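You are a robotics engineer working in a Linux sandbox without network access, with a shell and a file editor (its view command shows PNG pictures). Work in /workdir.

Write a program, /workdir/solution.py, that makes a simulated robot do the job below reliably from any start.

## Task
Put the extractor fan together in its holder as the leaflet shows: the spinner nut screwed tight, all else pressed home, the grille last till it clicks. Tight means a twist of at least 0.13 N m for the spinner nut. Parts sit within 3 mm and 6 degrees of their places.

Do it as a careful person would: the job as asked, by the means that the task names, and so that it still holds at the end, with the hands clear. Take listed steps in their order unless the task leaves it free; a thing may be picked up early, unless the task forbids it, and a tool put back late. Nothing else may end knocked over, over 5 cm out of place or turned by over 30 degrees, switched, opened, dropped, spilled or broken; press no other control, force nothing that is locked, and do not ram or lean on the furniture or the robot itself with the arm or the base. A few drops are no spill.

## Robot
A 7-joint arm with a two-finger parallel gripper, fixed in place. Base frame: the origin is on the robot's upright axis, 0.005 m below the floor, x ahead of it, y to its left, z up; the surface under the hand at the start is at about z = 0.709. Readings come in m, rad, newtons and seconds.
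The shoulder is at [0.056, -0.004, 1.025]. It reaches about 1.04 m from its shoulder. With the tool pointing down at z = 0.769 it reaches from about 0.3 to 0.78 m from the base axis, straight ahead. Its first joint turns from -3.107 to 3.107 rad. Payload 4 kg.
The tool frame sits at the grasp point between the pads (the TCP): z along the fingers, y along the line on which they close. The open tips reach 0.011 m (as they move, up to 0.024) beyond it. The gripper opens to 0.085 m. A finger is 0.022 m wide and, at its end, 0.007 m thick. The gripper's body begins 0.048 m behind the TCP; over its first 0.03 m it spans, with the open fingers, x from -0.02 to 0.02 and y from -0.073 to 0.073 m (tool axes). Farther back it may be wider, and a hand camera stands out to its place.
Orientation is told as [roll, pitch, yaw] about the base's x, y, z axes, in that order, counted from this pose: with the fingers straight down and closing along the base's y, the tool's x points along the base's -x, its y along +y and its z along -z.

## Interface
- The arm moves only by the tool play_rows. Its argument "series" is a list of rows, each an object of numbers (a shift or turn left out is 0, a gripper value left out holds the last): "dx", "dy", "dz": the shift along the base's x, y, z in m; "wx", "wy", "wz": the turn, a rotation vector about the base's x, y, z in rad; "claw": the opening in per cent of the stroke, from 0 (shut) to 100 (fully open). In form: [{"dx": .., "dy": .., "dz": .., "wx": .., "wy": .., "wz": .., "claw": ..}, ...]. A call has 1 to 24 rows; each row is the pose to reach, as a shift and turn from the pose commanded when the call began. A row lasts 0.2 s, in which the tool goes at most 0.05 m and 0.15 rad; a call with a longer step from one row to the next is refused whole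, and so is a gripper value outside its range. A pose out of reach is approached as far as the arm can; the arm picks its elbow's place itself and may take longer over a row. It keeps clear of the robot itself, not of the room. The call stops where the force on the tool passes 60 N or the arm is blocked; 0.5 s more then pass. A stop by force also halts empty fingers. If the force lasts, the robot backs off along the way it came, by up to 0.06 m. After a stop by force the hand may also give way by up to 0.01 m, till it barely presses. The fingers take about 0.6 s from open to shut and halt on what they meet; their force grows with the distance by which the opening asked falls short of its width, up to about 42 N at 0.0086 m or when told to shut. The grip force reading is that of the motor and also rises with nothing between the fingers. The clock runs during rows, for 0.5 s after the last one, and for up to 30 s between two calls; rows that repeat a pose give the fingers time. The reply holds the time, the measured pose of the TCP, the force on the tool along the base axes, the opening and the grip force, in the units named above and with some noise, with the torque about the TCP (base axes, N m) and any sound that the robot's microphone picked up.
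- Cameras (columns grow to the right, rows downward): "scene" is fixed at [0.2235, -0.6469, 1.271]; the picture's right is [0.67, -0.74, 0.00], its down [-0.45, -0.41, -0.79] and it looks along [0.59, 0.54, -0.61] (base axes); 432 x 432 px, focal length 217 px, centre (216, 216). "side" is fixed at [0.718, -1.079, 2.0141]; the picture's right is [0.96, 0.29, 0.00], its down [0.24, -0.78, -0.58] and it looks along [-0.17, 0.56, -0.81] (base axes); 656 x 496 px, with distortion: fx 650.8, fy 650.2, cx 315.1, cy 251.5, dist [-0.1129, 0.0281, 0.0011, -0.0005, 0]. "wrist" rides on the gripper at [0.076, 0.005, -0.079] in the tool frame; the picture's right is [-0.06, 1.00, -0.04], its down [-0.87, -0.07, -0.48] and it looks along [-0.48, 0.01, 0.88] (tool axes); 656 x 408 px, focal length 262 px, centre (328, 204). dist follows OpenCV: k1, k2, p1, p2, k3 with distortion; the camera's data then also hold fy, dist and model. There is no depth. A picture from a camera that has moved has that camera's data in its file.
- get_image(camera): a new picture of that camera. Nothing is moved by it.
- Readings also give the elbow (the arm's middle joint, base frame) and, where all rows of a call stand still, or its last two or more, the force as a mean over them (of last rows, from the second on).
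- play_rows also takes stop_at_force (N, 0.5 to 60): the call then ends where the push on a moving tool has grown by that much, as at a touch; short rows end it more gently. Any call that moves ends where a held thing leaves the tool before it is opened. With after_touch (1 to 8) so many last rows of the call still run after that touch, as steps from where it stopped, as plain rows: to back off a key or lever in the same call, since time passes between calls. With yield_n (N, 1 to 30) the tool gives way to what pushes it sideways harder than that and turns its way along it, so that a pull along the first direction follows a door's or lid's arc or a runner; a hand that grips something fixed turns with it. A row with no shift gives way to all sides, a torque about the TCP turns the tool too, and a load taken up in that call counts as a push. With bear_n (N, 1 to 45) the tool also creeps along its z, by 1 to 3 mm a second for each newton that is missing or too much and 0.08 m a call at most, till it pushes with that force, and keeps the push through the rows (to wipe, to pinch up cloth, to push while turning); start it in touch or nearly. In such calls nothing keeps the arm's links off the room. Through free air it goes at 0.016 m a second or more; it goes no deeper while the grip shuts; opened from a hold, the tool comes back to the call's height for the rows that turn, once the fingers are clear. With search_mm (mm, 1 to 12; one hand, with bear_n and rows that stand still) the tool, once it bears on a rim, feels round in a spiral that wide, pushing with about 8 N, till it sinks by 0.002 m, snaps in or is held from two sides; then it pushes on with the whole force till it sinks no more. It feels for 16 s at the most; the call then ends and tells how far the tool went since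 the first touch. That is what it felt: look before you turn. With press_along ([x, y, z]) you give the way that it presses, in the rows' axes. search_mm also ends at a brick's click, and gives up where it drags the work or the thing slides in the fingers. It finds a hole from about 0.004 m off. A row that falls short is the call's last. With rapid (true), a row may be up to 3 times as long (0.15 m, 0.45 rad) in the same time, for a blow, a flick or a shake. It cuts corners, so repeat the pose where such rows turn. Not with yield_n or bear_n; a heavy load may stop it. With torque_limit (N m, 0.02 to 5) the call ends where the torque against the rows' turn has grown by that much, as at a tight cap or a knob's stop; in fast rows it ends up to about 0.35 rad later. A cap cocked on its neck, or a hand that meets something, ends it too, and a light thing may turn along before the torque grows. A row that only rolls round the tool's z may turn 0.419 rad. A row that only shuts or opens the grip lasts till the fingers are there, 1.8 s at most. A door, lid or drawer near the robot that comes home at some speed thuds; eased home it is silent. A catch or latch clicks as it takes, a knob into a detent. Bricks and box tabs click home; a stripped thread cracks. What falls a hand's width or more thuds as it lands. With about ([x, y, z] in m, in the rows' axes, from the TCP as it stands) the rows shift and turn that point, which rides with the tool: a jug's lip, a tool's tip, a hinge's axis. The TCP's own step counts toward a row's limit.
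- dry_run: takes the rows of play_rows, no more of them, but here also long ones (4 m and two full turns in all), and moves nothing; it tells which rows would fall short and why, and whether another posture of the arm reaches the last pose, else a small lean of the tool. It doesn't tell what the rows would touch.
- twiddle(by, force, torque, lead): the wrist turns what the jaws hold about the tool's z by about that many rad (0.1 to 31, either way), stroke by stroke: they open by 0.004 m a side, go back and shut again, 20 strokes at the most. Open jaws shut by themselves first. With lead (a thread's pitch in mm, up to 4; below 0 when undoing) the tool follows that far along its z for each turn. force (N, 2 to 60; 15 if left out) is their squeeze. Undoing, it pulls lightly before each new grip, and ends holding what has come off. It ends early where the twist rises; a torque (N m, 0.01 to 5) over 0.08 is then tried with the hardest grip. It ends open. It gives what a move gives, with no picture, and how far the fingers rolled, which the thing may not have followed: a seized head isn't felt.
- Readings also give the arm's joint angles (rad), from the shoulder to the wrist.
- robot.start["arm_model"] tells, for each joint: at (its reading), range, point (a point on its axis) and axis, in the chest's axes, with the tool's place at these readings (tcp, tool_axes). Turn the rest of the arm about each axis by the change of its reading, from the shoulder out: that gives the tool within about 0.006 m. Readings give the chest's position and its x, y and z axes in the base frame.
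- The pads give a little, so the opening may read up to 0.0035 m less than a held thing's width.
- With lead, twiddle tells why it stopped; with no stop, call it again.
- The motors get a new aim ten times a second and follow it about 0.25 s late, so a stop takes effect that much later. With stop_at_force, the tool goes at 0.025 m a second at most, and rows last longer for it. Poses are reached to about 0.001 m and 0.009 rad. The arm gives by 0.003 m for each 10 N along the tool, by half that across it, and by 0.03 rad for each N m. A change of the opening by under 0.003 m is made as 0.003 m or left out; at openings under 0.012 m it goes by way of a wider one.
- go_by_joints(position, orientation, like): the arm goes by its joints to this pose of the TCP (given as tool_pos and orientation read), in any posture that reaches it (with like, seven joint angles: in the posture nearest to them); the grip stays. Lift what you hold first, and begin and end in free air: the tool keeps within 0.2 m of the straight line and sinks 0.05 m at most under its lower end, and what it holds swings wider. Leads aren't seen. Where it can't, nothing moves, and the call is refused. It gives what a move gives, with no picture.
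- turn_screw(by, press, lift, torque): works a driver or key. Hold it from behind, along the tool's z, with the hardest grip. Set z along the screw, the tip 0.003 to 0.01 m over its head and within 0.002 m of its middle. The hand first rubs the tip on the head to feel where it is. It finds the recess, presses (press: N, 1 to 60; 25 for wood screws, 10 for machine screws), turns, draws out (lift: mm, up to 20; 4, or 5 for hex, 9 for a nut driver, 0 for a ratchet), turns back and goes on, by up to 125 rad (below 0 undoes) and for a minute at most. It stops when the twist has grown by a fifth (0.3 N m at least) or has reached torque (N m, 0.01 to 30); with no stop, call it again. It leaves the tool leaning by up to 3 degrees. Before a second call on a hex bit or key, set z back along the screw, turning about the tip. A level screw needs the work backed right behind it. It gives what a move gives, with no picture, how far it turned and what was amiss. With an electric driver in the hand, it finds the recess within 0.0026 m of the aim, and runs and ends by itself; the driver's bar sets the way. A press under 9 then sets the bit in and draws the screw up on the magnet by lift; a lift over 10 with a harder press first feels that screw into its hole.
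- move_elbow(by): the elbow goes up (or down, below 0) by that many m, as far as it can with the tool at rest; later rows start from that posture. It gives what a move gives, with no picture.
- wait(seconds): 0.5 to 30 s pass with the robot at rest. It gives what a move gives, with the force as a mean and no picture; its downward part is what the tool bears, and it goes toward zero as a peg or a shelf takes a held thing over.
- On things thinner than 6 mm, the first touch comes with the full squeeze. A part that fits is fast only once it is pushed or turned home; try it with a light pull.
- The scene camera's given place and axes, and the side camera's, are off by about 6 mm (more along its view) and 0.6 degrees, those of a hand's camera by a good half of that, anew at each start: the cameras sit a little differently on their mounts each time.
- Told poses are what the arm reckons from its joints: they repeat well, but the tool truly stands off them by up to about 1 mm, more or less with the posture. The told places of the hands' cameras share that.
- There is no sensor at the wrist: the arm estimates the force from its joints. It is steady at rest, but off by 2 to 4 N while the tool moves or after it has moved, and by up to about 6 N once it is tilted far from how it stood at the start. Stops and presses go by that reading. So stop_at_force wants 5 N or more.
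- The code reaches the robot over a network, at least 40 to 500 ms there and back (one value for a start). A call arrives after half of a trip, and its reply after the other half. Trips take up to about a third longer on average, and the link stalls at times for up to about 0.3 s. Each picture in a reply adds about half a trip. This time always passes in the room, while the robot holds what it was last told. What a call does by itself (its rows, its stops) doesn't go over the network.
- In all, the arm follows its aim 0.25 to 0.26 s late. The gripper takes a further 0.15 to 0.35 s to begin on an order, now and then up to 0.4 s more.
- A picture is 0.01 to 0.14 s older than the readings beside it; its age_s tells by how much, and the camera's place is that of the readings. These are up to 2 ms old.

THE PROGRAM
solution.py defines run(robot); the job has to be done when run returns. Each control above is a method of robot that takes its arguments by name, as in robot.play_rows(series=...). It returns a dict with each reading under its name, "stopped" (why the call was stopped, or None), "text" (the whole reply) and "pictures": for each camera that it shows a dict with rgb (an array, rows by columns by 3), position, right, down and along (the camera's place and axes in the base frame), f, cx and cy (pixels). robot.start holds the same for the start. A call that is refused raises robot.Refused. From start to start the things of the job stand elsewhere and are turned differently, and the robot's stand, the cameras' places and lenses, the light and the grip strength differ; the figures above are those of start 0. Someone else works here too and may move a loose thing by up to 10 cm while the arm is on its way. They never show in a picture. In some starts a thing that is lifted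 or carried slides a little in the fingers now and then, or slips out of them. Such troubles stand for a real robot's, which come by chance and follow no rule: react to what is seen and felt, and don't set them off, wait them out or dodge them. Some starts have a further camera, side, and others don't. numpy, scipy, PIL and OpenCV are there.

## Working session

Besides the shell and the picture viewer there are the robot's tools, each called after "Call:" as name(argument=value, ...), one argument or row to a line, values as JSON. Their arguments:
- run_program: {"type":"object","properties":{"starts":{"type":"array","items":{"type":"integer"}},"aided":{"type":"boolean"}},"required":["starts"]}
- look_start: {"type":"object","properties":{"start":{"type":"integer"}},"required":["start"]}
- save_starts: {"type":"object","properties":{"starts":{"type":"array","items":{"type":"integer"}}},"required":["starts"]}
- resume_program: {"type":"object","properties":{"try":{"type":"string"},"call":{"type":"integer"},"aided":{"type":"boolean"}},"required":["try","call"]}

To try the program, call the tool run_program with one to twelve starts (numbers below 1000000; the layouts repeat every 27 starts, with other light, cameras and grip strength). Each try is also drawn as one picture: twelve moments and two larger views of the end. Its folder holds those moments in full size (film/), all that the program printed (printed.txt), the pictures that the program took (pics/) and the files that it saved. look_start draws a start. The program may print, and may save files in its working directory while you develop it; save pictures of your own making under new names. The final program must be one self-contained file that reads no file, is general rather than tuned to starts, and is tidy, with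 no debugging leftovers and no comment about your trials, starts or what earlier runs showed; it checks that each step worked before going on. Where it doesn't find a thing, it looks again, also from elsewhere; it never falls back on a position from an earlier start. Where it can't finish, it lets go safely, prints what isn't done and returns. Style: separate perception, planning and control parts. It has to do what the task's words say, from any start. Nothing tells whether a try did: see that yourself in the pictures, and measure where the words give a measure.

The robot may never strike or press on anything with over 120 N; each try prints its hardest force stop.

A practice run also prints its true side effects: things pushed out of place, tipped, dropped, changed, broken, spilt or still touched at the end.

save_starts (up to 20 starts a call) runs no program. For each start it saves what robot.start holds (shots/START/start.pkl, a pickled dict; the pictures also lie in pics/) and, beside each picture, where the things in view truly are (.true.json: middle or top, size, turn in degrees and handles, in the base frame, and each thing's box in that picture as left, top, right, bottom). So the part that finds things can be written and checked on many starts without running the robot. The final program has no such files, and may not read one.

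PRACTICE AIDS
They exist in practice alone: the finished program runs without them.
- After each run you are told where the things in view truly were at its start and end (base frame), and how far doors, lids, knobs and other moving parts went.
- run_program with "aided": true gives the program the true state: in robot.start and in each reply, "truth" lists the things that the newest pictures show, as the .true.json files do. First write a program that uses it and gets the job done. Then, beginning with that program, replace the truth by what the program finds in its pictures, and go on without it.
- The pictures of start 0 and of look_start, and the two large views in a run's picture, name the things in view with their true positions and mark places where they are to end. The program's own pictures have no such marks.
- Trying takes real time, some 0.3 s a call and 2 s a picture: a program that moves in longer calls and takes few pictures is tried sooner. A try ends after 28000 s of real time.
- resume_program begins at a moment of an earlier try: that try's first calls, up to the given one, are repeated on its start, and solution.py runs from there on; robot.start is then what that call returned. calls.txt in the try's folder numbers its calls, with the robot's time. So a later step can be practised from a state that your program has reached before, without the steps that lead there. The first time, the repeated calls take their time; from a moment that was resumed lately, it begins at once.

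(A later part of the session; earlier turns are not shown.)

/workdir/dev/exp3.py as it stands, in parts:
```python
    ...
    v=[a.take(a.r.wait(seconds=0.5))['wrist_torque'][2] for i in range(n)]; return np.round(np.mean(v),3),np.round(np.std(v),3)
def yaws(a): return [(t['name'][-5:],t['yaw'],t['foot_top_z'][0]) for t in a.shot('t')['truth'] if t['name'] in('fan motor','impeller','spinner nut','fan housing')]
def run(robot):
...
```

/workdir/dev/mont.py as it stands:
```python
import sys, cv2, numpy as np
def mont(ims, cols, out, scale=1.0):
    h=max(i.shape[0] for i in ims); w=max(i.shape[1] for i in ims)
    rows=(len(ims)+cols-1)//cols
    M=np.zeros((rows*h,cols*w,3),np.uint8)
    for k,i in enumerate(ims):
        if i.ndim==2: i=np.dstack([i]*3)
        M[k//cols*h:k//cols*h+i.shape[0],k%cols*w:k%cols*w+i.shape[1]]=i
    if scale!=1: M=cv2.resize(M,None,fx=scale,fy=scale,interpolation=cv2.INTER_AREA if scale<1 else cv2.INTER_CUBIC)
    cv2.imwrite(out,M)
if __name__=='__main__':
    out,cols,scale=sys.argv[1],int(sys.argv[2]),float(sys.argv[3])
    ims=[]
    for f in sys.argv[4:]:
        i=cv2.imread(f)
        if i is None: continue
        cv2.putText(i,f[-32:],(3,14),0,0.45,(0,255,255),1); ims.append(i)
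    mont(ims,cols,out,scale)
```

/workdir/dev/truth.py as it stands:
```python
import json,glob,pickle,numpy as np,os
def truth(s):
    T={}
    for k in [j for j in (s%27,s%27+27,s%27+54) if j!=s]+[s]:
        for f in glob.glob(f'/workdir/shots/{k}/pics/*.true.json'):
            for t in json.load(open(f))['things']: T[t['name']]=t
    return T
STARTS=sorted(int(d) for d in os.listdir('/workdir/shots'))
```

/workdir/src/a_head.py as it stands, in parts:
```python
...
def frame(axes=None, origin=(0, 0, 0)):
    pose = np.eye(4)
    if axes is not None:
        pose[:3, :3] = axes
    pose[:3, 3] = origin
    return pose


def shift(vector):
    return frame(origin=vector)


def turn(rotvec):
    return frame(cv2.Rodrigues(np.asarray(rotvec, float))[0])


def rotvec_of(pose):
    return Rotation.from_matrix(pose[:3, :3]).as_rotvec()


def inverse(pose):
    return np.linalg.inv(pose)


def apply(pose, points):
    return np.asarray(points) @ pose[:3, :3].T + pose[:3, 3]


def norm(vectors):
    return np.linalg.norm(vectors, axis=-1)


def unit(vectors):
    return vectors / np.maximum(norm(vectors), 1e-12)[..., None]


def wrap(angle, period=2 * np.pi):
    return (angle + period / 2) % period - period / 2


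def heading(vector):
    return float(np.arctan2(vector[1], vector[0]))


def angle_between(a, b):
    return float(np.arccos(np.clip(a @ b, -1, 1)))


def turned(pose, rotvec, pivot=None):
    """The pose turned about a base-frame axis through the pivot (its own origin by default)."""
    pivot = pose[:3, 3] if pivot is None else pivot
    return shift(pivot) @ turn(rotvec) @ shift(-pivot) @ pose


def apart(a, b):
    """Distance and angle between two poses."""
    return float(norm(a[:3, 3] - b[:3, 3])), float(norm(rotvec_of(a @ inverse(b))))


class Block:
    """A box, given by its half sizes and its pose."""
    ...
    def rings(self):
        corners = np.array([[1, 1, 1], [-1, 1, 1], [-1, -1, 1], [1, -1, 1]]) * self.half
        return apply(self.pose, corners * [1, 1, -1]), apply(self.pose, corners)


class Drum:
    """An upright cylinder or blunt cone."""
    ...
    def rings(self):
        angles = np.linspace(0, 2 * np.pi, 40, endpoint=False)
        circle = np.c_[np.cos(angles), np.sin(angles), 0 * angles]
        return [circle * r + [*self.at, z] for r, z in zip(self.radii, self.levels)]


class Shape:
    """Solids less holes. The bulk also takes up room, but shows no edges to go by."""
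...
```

View /workdir/tmp/a.png

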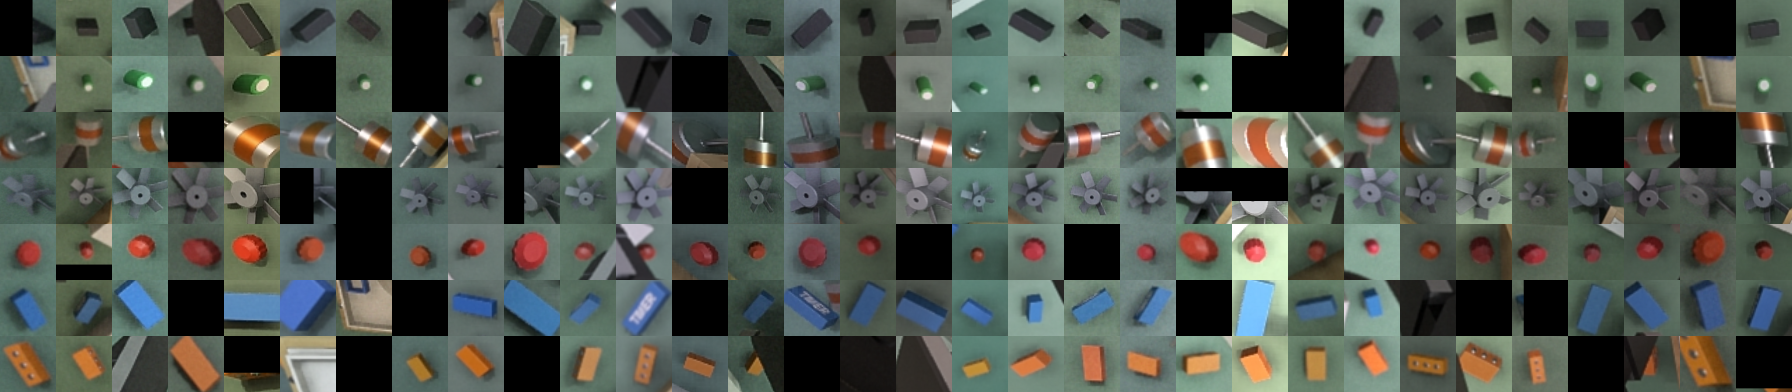

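```bash
cd /workdir && cat > src/b_models.py <<'E'
# ======================================================================================
# Models: the kit, the hand and the arm
# ======================================================================================

@dataclass(frozen=True)
class Part:
    """A part in mm of the kit's drawing. Its origin is the middle of its foot, z up as fitted."""
    name: str
    colour: str
    body: tuple             # length, width and height of its main body
    height: float
    seat: tuple             # where its origin ends, from the middle of the housing's plate
    entry: float            # how far it sinks from the mouth of its seat
    symmetry: int           # in how many turns about z it fits; 0 for any
    hold_width: float       # what the fingers close on for fitting it ...
    hold_above: float       # ... and the height on it that their tips stay above


MOTOR = Part("motor", "orange", (40, 40, 36), 70, (0, 0, -60), 19, 0, 6, 36)
IMPELLER = Part("impeller", "grey", (30, 30, 25), 25, (0, 0, -23), 33, 0, 30, 11)
NUT = Part("spinner nut", "red", (25.5, 25.5, 18), 18, (0, 0, 2), 8.5, 0, 25.5, 1)
TIMER = Part("timer module", "blue", (54, 16, 22), 22, (66.3, 0, 0), 7, 2, 16, 7.5)
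TERMINAL = Part("terminal block", "orange", (40, 16, 19.5), 20, (-66.3, 0, 0), 7, 2, 16, 7.5)
CAPACITOR = Part("capacitor", "black", (34, 16, 22), 22, (0, 66.3, 0), 7, 2, 16, 7.5)
SENSOR = Part("humidity sensor", "green", (16, 16, 22), 22, (0, -66.3, 0), 7, 0, 16, 7.5)
GRILLE = Part("grille", "white", (176, 176, 28), 44, (0, 0, 0), 8, 4, 40, 28)
LEAFLET_ORDER = (MOTOR, IMPELLER, NUT, TIMER, TERMINAL, CAPACITOR, SENSOR, GRILLE)
PLUG_INS = (TIMER, TERMINAL, CAPACITOR, SENSOR)
PLATE_HEIGHT = 65           # of the housing's plate over the table
HOLDER_HALF = 98
DUCT_RADIUS = 46.3


@dataclass(frozen=True)
class Kit:
    """The kit's shapes at a scale: metres per mm of the drawing, across and upwards."""
    wide: float = MM
    tall: float = MM

    def metres(self, points):
        return np.asarray(points, float) * (self.wide, self.wide, self.tall)

    def block(self, half_x, half_y, low, high, at=(0, 0)):
        return Block(self.metres((half_x, half_y, (high - low) / 2)),
                     shift(self.metres((*at, (low + high) / 2))))

    def drum(self, radius, low, high, at=(0, 0), top_radius=None):
        radii = (radius * self.wide, (top_radius or radius) * self.wide)
        return Drum(radii, (low * self.tall, high * self.tall), np.multiply(at, self.wide))

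    def seat(self, part):
        """The part's pose in the housing when it is home."""
        crosswise = part in (TIMER, TERMINAL)
        return shift(self.metres(part.seat)) @ turn(Z * np.pi / 2 * crosswise)

    def socket(self, part, grow):
        half = np.array(part.body[:2]) / 2 + grow
        if part is SENSOR:
            return self.drum(half[0], 0, part.entry, part.seat[:2])
        return self.block(*(half if part is CAPACITOR else half[::-1]), 0, part.entry, part.seat[:2])

    @cached_property
    def housing(self):
        """What shows of the housing from above: sockets, the duct's mouth and the cup."""
        solids = [self.socket(part, 3.4) for part in PLUG_INS] + [self.drum(23.4, -60, -41)]
        holes = [self.socket(part, 0.5) for part in PLUG_INS] + [self.drum(20.4, -60, -41)]
        rim = Shape([self.block(85.3, 85.3, 0, 7.7)], [self.block(82.5, 82.5, 0, 7.7)])
        holder = Shape([self.block(HOLDER_HALF, HOLDER_HALF, -PLATE_HEIGHT, 0)],
                       [self.drum(DUCT_RADIUS, -PLATE_HEIGHT, 0)])
        return Shape(solids, holes), rim, holder

    @lru_cache(maxsize=None)
    def shape(self, part):
        length, width, height = part.body
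        if part is MOTOR:
            return Shape([self.drum(20, 0, 11), self.drum(20, 11, 25), self.drum(20, 25, 36), self.drum(3, 36, 70)])
        if part is IMPELLER:
            slope = self.metres((0, 7.9, 4.5))
            blade = shift(self.metres((29, 0, 6))) @ turn(X * np.arctan2(slope[2], slope[1]))
            blades = [Block((14 * self.wide, norm(slope), 0.7 * MM), turn(Z * k * np.pi / 3) @ blade)
                      for k in range(6)]
            return Shape([self.drum(15, 0, 24.5)] + blades, [self.drum(3.4, 0, 24.5)])
        if part is NUT:
            return Shape([self.drum(12.6, 0, 12), self.drum(12.4, 12, 18, top_radius=7)])
        if part is SENSOR:
            return Shape([self.drum(8, 0, 21.3), self.drum(5, 21.3, 22)])
        if part is GRILLE:
            return Shape([self.block(88, 88, 0, 28), self.drum(20, 28, 43)])
        return Shape([self.block(length / 2, width / 2, 0, height)])


FULL_GAP = 0.0852
PAD_HALF_WIDTH = 0.011


def tip_reach(gap):
    """How far the fingertips stand beyond the TCP: they swing on links."""
    return float(np.sqrt(0.0575 ** 2 - (gap / 2 - 0.0057) ** 2)) - 0.033


def hand_blocks(gap):
    """Boxes round fingers, body, cameras and wrist in the tool frame; the pads come first."""
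    tip, side = tip_reach(gap), gap / 2

    def link(start, end, half_width, half_thickness):
        start, end = np.array([0, *start]), np.array([0, *end])
        along = unit(end - start)
        return Block((half_width, half_thickness, norm(end - start) / 2 + half_thickness),
                     frame(np.c_[X, np.cross(along, X), along], (start + end) / 2))

    pivot, knuckle = (side + 0.0075, tip - 0.0445), (side + 0.0255, tip - 0.051)
    swing = np.arctan2(pivot[1] + 0.0775, pivot[0] - 0.0132) - 0.99
    crank = (0.0306 + 0.0317 * np.cos(swing), -0.0835 + 0.0317 * np.sin(swing))
    finger = [link((side + 0.0037, tip - 0.0037), (side + 0.0037, tip - 0.034), PAD_HALF_WIDTH, 0.0037),
              link((side + 0.0075, tip - 0.022), (side + 0.012, tip - 0.042), 0.008, 0.005),
              link(pivot, knuckle, 0.0135, 0.0065), link((0.0132, -0.0775), pivot, 0.0195, 0.0065),
              link(knuckle, crank, 0.0135, 0.0065)]
    blocks = [Block(piece.half, half_turn @ piece.pose)
              for piece in finger for half_turn in (np.eye(4), turn(Z * np.pi))]
    body = [((0.030, 0.040, 0.014), (0, 0, -0.079)), ((0.038, 0.038, 0.028), (0, 0, -0.120)),
            ((0.020, 0.020, 0.020), (0.086, 0, -0.092)), ((0.030, 0.046, 0.016), (0.052, 0, -0.160)),
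            ((0.044, 0.044, 0.105), (0, 0, -0.250))]
    return blocks + [Block(half, shift(centre)) for half, centre in body]


@lru_cache(maxsize=None)
def hand_points(gap_mm):
    """Points on the hand's surface, and the room to leave round each of them."""
    points, room = [], []
    for index, block in enumerate(hand_blocks(gap_mm * MM)):
        spacing, margin = (0.006, 0.001) if index < 4 else (0.012, 0.003) if index < 10 else (0.02, 0.006)
        axes = [np.linspace(-1, 1, int(np.ceil(2 * half / spacing)) + 1) for half in block.half]
        grid = np.array(list(itertools.product(*axes)))
        grid = grid[np.abs(grid).max(1) == 1]
        points.append(apply(block.pose, grid * block.half))
        room.append(np.full(len(grid), margin))
    return np.vstack(points), np.concatenate(room)


class Kinematics:
    """The arm with its elbow straight up: tells which tool poses it takes comfortably."""

    def __init__(self, start):
        model = start["arm_model"]
        joints = np.array(model["point"]) + start["chest position"]
        self.shoulder = np.array([*joints[0, :2], joints[1, 2]])
        self.upper, self.fore = norm(joints[3] - self.shoulder), norm(joints[5] - joints[3])
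        self.hand = norm(np.add(model["tcp"], start["chest position"]) - joints[5])
        self.limits = np.array(model["range"])[:, 1]

    def azimuth(self, point):
        return heading(point[:2] - self.shoulder[:2])

    def wrist(self, tool):
        return tool[:3, 3] - self.hand * tool[:3, 2] - self.shoulder

    def slack(self, tool):
        """How much farther the arm could stretch."""
        return self.upper + self.fore - 0.006 - norm(self.wrist(tool))

    def posture(self, tool):
        """Joint angles for the pose, or None if it is out of reach or near a joint's limit."""
        wrist = self.wrist(tool)
        span = norm(wrist)
        if self.slack(tool) < 0 or span < 0.28 or norm(wrist[:2]) < 0.2:
            return None
        bend = np.arccos((span ** 2 - self.upper ** 2 - self.fore ** 2) / (2 * self.upper * self.fore))
        lean = np.arccos(wrist[2] / span) - np.arcsin(self.fore * np.sin(bend) / span)
        rest = inverse(turn(Z * heading(wrist)) @ turn(Y * (lean + bend))) @ tool
        roll = np.arctan2(rest[1, 2], rest[0, 2])
        pitch = np.arccos(np.clip(rest[2, 2], -1, 1))
        spin = np.arctan2(rest[2, 1], -rest[2, 0]) + np.pi
        if abs(roll) > 1.9:
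            roll, pitch, spin = wrap(roll + np.pi), -pitch, spin + np.pi
        angles = np.array([heading(wrist), lean, 0, bend, -roll, pitch, wrap(-spin)])
        return angles if (np.abs(angles) < self.limits - (0, 0, 0, 0, 0.2, 0.06, 0.35)).all() else None


E
cat > dev/load.py <<'E'
import glob,sys,pickle
sys.path.insert(0,'/workdir/dev')
import types
_src=''.join(open(f).read() for f in sorted(glob.glob('/workdir/src/*.py')))
open('/workdir/tmp/fan.py','w').write(_src); sys.path.insert(0,'/workdir/tmp'); sys.dont_write_bytecode=True
import fan
from fan import *
from mont import mont
np.set_printoptions(precision=4,suppress=True,linewidth=200)
E
cd dev; python3 - <<'E'
from load import *
d=pickle.load(open('../shots/4/start.pkl','rb')); K=Kinematics(d); print(K.shoulder,K.upper,K.fore,K.hand)
T=frame(Rotation.from_euler('xyz',[0,np.radians(-25),np.radians(51.5)]).as_matrix(),[0.45,-0.5,0.9])@TOOL_DOWN; print(K.posture(T),'[-1.103, 1.061, -0.016, 0.668, -0.38, 1.6, -1.121]')
def proj(p,P):
    q=(P-p['position'])@np.array([p['right'],p['down'],p['along']]).T; q[:,2]=np.maximum(q[:,2],1e-3); u=q[:,:2]/q[:,2:]
    if 'dist' in p: r=(u**2).sum(1,keepdims=True); u=u*(1+p['dist'][0]*r+p['dist'][1]*r*r)
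    return u*p['f']+[p['cx']-.5,p['cy']-.5]
def show(p,tool,gap,k,n=99):
    c=proj(p,apply(tool,[[0,0,-0.09]]))[0] if k>1 else np.array([328,204.]); W,H=(656,408) if k==1 else (437,408)
    I=cv2.warpAffine(p['rgb'][...,::-1],np.array([[k,0,W/2-k*c[0]],[0,k,H/2-k*c[1]]]),(W,H),flags=cv2.INTER_CUBIC)
    for b in hand_blocks(gap)[:n]:
        u=(proj(p,apply(tool,np.vstack(b.rings())))-c)*k+[W/2,H/2]; cv2.polylines(I,[cv2.convexHull(np.round(u).astype('i4'))],True,(0,255,255))
    return I
S=pickle.load(open('../runs/005_start4/shots.pkl','rb')); C=[s for s in S if s['tag']=='claw']
a=np.hstack([show(s['pic'],frame(s['R'],s['p']),s['gap'],1,11) for s in (C[0],C[3])])
b=[]
for s,c,k in((4,'side',1.8),(1,'scene',2),(9,'scene',3)):
    d=pickle.load(open(f'../shots/{s}/start.pkl','rb')); b.append(show(d['pictures'][c],shift(d['tool_pos'])@TOOL_DOWN,.085,k))
mont([a,np.hstack(b)],1,'../tmp/a.png')
E
```

```text
[0.0599 0.     1.0247] 0.4208413240165467 0.3144105278135578 0.30950059773771044
[-1.0972  1.0574  0.      0.676  -0.3953  1.5962 -1.1179] [-1.103, 1.061, -0.016, 0.668, -0.38, 1.6, -1.121]
```

View /workdir/tmp/a.png

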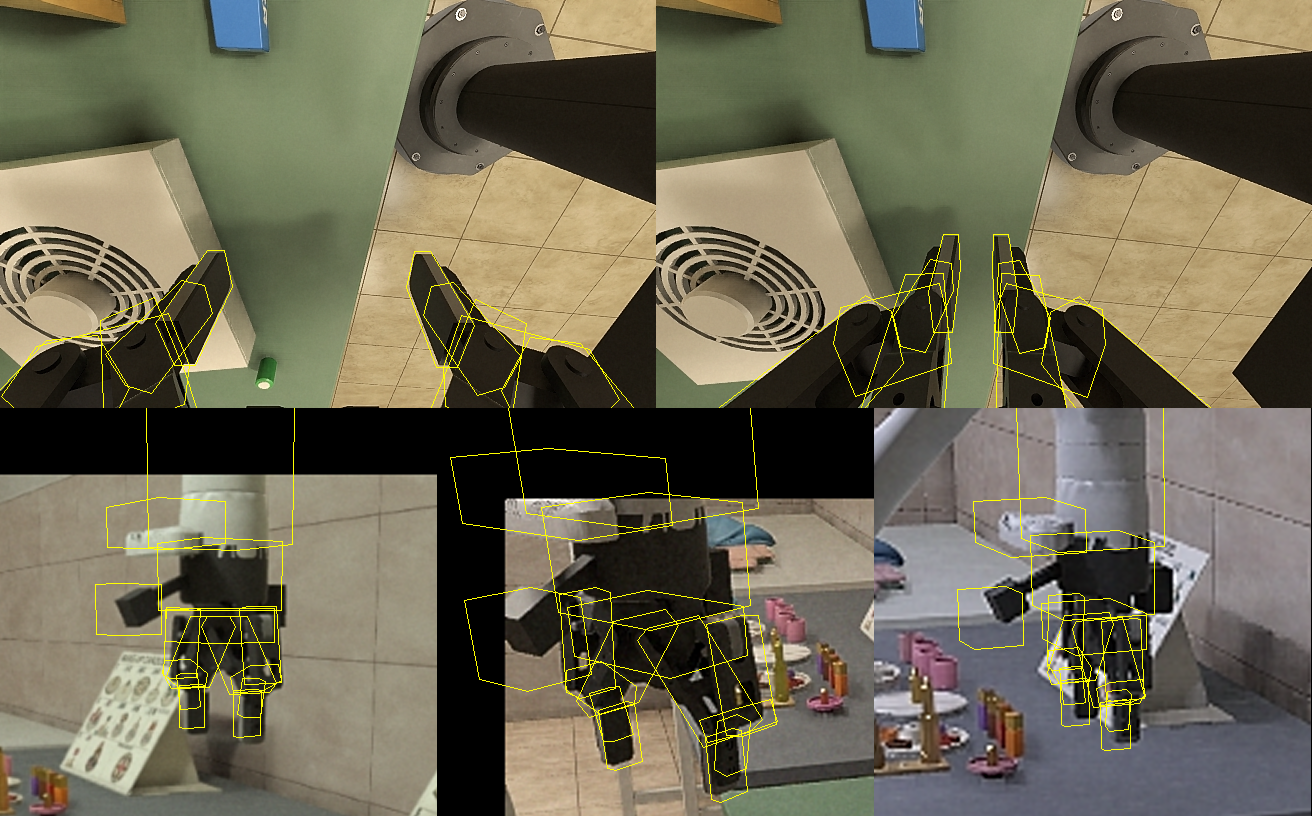

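```bash
cd /workdir && python3 - <<'E'
s=open('src/b_models.py').read()
s=s.replace("link((side + 0.0075, tip - 0.022), (side + 0.012, tip - 0.042), 0.008, 0.005)","link((side + 0.008, tip - 0.018), (side + 0.013, tip - 0.042), 0.008, 0.005)")
s=s.replace("""            ((0.020, 0.020, 0.020), (0.086, 0, -0.092)), ((0.030, 0.046, 0.016), (0.052, 0, -0.160)),
            ((0.044, 0.044, 0.105), (0, 0, -0.250))]""","""            ((0.018, 0.019, 0.018), (0.086, 0, -0.092)), ((0.030, 0.046, 0.016), (0.050, 0, -0.160)),
            ((0.011, 0.020, 0.019), (-0.047, 0, -0.121)), ((0.044, 0.044, 0.105), (0, 0, -0.250))]""")
s=s.replace("""        self.limits = np.array(model["range"])[:, 1]
""","""        self.limits = np.array(model["range"])[:, 1]
        self.chain = list(zip(joints, np.array(model["axis"]), model["at"]))
        self.first_tool = frame(np.transpose(model["tool_axes"]), np.add(model["tcp"], start["chest position"]))

    def tool_at(self, angles):
        tool = self.first_tool
        for (point, axis, first), angle in zip(self.chain[::-1], angles[::-1]):
            tool = turned(tool, axis * (angle - first), point)
        return tool
""")
s=s.rstrip('\n')+'''

    def raised(self, angles, rise):
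        """Joint angles near the given ones with the TCP higher by the rise."""
        goal = self.tool_at(angles)[:3, 3] + rise * Z
        for _ in range(3):
            here = self.tool_at(angles)[:3, 3]
            slopes = np.array([self.tool_at(angles + step)[:3, 3] - here for step in 1e-4 * np.eye(7)]) / 1e-4
            angles = angles + slopes @ np.linalg.solve(slopes.T @ slopes + 1e-3 * np.eye(3), goal - here)
        return angles

    def route(self, start, goal, depth=3):
        """Postures to go by, so that the tool neither dips nor swings wide between them."""
        path = np.array([self.tool_at(angles)[:3, 3] for angles in np.linspace(start, goal, 9)])
        stray = path - np.linspace(path[0], path[-1], 9)
        if depth == 0 or (path[:, 2].min() > path[[0, -1], 2].min() - 0.015 and norm(stray).max() < 0.13):
            return [goal]
        middle = self.raised((start + goal) / 2, max(0.0, -stray[4, 2]))
        return self.route(start, middle, depth - 1) + self.route(middle, goal, depth - 1)


'''
open('src/b_models.py','w').write(s)
E
cat > src/e_control.py <<'E'
# ======================================================================================
# Control
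# ======================================================================================

class Setback(Exception):
    """A step did not work out; the job looks afresh and tries again."""


class Arm:
    """Motions of the arm and the fingers, with the newest readings."""

    def __init__(self, robot):
        self.robot = robot
        self.kinematics = Kinematics(robot.start)
        self.sounds = []
        self.held_gap = None
        self.read(robot.start)

    def read(self, reply):
        axes = Rotation.from_euler("xyz", reply["orientation"]).as_matrix()
        self.pose = frame(axes, reply["tool_pos"]) @ TOOL_DOWN
        self.joints = np.array(reply["joint angles"])
        self.force = np.array(reply["force"])
        self.gap = reply["finger_gap"]
        self.stopped = reply["stopped"]
        self.sounds += re.findall(r"heard: (.*)", reply["text"])

    def call(self, control, **arguments):
        try:
            reply = getattr(self.robot, control)(**arguments)
        except self.robot.Refused as refusal:
            raise Setback(f"{control} was refused: {refusal}") from None
        self.read(reply)
        if self.held_gap and self.gap < min(0.4 * self.held_gap, self.held_gap - 3 * MM):
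            self.held_gap = None
            raise Setback("it left the fingers")
        return reply

    def move_by(self, offset=(0, 0, 0), rotvec=(0, 0, 0), step=0.035, turn_step=0.12, gap=None, **options):
        """Go in a straight line, at a step per row. Tells whether something stopped the move."""
        motion = np.r_[offset, rotvec]
        count = max(1, int(np.ceil(max(norm(motion[:3]) / step, norm(motion[3:]) / turn_step))))
        claw = {} if gap is None else {"claw": float(np.clip(100 * gap / FULL_GAP, 0, 100))}
        for done in range(0, count, 24):
            rows = [dict(zip(("dx", "dy", "dz", "wx", "wy", "wz"), (motion * (row + 1) / count).tolist()), **claw)
                    for row in range(min(24, count - done))]
            self.call("play_rows", series=rows, **options)
            if self.stopped:
                return True
        return False

    def move_to(self, target, share=1.0, **options):
        offset, rotvec = target[:3, 3] - self.pose[:3, 3], rotvec_of(target @ inverse(self.pose))
        return self.move_by(share * offset, share * rotvec, **options)

    def expect_at(self, target, tolerance=0.004):
        distance, angle = apart(self.pose, target)
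        if distance > tolerance or angle > 0.06:
            raise Setback(f"the hand ended {distance / MM:.0f} mm short of its aim")

    def settle_at(self, target, tolerance=0.35 * MM):
        """Close in on a pose in free air. Small moves overshoot, so each goes part of the way."""
        for _ in range(4):
            if norm(self.pose[:2, 3] - target[:2, 3]) < tolerance and apart(self.pose, target)[1] < 0.008:
                return
            self.move_to(target, share=0.5 if apart(self.pose, target)[0] < 2 * MM else 1.0)

    def swing_to(self, target):
        """Go by the joints through free air, ending with the elbow up."""
        goal = self.kinematics.posture(target)
        if goal is None:
            raise Setback("a pose on the way is out of reach")
        for angles in self.kinematics.route(self.joints, goal):
            pose = target if angles is goal else self.kinematics.tool_at(angles)
            orientation = Rotation.from_matrix((pose @ TOOL_DOWN)[:3, :3]).as_euler("xyz")
            self.call("go_by_joints", position=pose[:3, 3].tolist(), orientation=orientation.tolist(),
                      like=angles.tolist())
            self.expect_at(pose, 0.02)

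    def feel_down(self, depth, force=6, step=0.002):
        """Go down until something pushes back that hard. Tells whether anything did."""
        return self.move_by(-depth * Z, step=step, stop_at_force=force)

    def set_gap(self, gap):
        self.held_gap = None
        self.move_by(gap=gap)

    def grip(self, width):
        """Shut the fingers on something of about that width."""
        self.set_gap(0)
        if abs(self.gap - width) > max(2.5 * MM, 0.12 * width):
            raise Setback(f"the fingers shut to {self.gap / MM:.1f} mm instead of {width / MM:.1f} mm")
        self.held_gap = self.gap

    def picture(self):
        return self.robot.get_image(camera="wrist")["pictures"]["wrist"]


E
cat > dev/collect.py <<'E'
def tool_axes(yaw,pitch): return turn(Z*yaw)@turn(Y*pitch)@TOOL_DOWN
def run(robot):
    import pickle
    arm=Arm(robot); K=arm.kinematics; shots=[]
    t0=robot.start['truth'][0]; T=min(LAYOUTS,key=lambda L: norm(np.subtract(L.get(t0['name'],[9,9,9])[:2],t0['centre'][:2])))
    zt=T['zt']; w=robot.start['pictures']['wrist']; eye=apply(inverse(arm.pose),w['position']); sight=np.array([-np.sin(.35),0,np.cos(.35)])
    def view(target,dist,want,yaw=None):
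        best=None
        for y in (np.arange(24)*np.pi/12 if yaw is None else [yaw]):
            for p in np.radians(np.arange(-30,46,5)):
                R=tool_axes(y,p); d=R[:3,:3]@sight; P=shift(np.array(target)-dist*d-R[:3,:3]@eye)@R; q=K.posture(P)
                if q is None: continue
                c=angle_between(d,want)+0.03*abs(q-arm.joints).sum()+0.1*abs(p)
                if best is None or c<best[0]: best=(c,P)
        return best[1]
    def shot(tag,P):
        arm.swing_to(P); d=robot.get_image(camera='wrist'); shots.append(dict(tag=tag,pic=d['pictures']['wrist'],tool=arm.pose,gap=arm.gap,truth=d['truth'],q=arm.joints))
    def slant(az,a): return np.array([np.sin(a)*np.cos(az),np.sin(a)*np.sin(az),-np.cos(a)])
    H=np.array(T['fan housing']); H[2]=zt+0.065*T['sz']; az=K.azimuth(H); touch={}
    try:
        for k in (0.9,0.45,0,-0.45,-0.9):
            u=np.array([np.cos(az+k),np.sin(az+k),0]); shot('survey',view(K.shoulder*[1,1,0]+0.58*u+zt*Z,0.46,-Z,az+k+np.pi))
        for y,p in ((-2.2,-.15),(-1.2,.45),(0,.5),(0,0),(1.2,-.2),(2.2,.35)):
            R=tool_axes(az+np.pi+y,p); shot('housing',view(H,0.19,R[:3,:3]@sight,az+np.pi+y))
        names=sorted([n for n in T if n not in('zt','sz','s','hyaw','fan housing','leaflet')],key=lambda n:K.azimuth(np.array(T[n])))
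        for n in names:
            c=np.array(T[n]); a=K.azimuth(c); shot(n,view(c,0.27,slant(a,0.1))); shot(n,view(c,0.27,slant(a+1.57,0.55)))
        arm.set_gap(0)
        for tag,q in (('plate',apply(shift(H)@turn(Z*T['hyaw']),np.array([.05,-.055,0])*T['s'])),('table',None)):
            if q is None:
                C=[np.array([.06+r*np.cos(az+b),r*np.sin(az+b),zt]) for r in(.45,.5,.55) for b in np.arange(-.6,.61,.1)]
                q=max(C,key=lambda c:min(norm(c[:2]-T[n][:2])-(0.15 if n in('fan housing','front grille') else .04) for n in names+['fan housing']))
            R=tool_axes(az+np.pi+1,0); arm.swing_to(shift([q[0],q[1],H[2]+0.09])@R); arm.move_to(shift(q+0.036*Z)@R); arm.feel_down(0.02); touch[tag]=arm.pose[:3,3]-tip_reach(0)*Z; arm.move_to(shift([q[0],q[1],H[2]+0.09])@R)
    except Setback as e: print('SETBACK',e,len(shots))
    pickle.dump(dict(shots=shots,touch=touch,start={k:v for k,v in robot.start.items()}),open('shots.pkl','wb'))
E
python3 - <<'E'
import sys; sys.path.insert(0,'dev')
from truth import *
L=[]
for s in range(27):
    T=truth(s)
    if 'fan housing' not in T or len([n for n in T if n!='leaflet'])<9: print('missing',s); continue
    d={n:t['centre'] for n,t in T.items()}; d.update(zt=T['impeller']['foot_top_z'][0],s=T['front grille']['size'][0]/.176,sz=T['fan motor']['size'][2]/.07,hyaw=float(np.radians(T['fan housing']['yaw']))); L.append(d)
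open('tmp/layouts.py','w').write('LAYOUTS='+repr(L)+'\n')
E
```

```text
missing 5
missing 12
missing 17
missing 18
missing 23
missing 26
```

Call:
save_starts(
  starts=[32,39,44,45,50,53],
)

```text
shots/32: start.pkl, pics/000_scene.true.json, pics/000_wrist.true.json, pics/000_side.true.json
shots/39: start.pkl, pics/000_scene.true.json, pics/000_wrist.true.json, pics/000_side.true.json
shots/44: start.pkl, pics/000_scene.true.json, pics/000_wrist.true.json, pics/000_side.true.json
shots/45: start.pkl, pics/000_scene.true.json, pics/000_wrist.true.json, pics/000_side.true.json
shots/50: start.pkl, pics/000_scene.true.json, pics/000_wrist.true.json, pics/000_side.true.json
shots/53: start.pkl, pics/000_scene.true.json, pics/000_wrist.true.json, pics/000_side.true.json
```

```bash
cd /workdir && ls -la . src dev tmp | head -120
```

```text
.:
total 48
drwxr-xr-x  9 agent agent 4096 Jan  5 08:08 .
drwxr-xr-x 22 root  root  4096 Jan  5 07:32 ..
drwxr-xr-x  2 agent agent 4096 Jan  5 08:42 dev
drwxr-xr-x  2 agent agent 4096 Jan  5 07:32 pics
drwxr-xr-x  8 agent agent 4096 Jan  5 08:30 runs
drwxr-xr-x 40 agent agent 4096 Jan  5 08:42 shots
-rw-r--r--  1 agent agent 4409 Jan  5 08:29 solution.py
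drwxr-xr-x  2 agent agent 4096 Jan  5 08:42 src
drwxr-xr-x  3 agent agent 4096 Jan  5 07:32 start0
drwxr-xr-x  2 agent agent 4096 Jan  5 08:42 tmp

dev:
total 56
drwxr-xr-x 2 agent agent 4096 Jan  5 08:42 .
drwxr-xr-x 9 agent agent 4096 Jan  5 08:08 ..
-rw-r--r-- 1 agent agent 2213 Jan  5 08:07 ba.py
-rw-r--r-- 1 agent agent 3441 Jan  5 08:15 base0.py
-rw-r--r-- 1 agent agent 2737 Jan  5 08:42 collect.py
-rw-r--r-- 1 agent agent 3254 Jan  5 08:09 exp1.py
-rw-r--r-- 1 agent agent 3192 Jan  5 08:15 exp2.py
-rw-r--r-- 1 agent agent  968 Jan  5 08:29 exp3.py
-rwxr-xr-x 1 agent agent   60 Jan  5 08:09 last.sh
-rw-r--r-- 1 agent agent  368 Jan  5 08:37 load.py
-rw-r--r-- 1 agent agent 5538 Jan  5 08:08 measure.py
-rw-r--r-- 1 agent agent  782 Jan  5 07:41 mont.py
-rw-r--r-- 1 agent agent  331 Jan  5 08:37 truth.py

src:
total 36
drwxr-xr-x 2 agent agent  4096 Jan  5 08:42 .
drwxr-xr-x 9 agent agent  4096 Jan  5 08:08 ..
-rw-r--r-- 1 agent agent  6036 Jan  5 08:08 a_head.py
-rw-r--r-- 1 agent agent 10467 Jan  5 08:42 b_models.py
-rw-r--r-- 1 agent agent  4471 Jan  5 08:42 e_control.py

tmp:
total 5124
drwxr-xr-x 2 agent agent    4096 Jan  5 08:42 .
drwxr-xr-x 9 agent agent    4096 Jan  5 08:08 ..
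-rw-r--r-- 1 agent agent 1453733 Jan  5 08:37 a.png
-rw-r--r-- 1 agent agent 3748477 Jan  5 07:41 b.png
-rw-r--r-- 1 agent agent     176 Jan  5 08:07 cal.npy
-rw-r--r-- 1 agent agent   14971 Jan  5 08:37 fan.py
-rw-r--r-- 1 agent agent    9407 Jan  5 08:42 layouts.py
```

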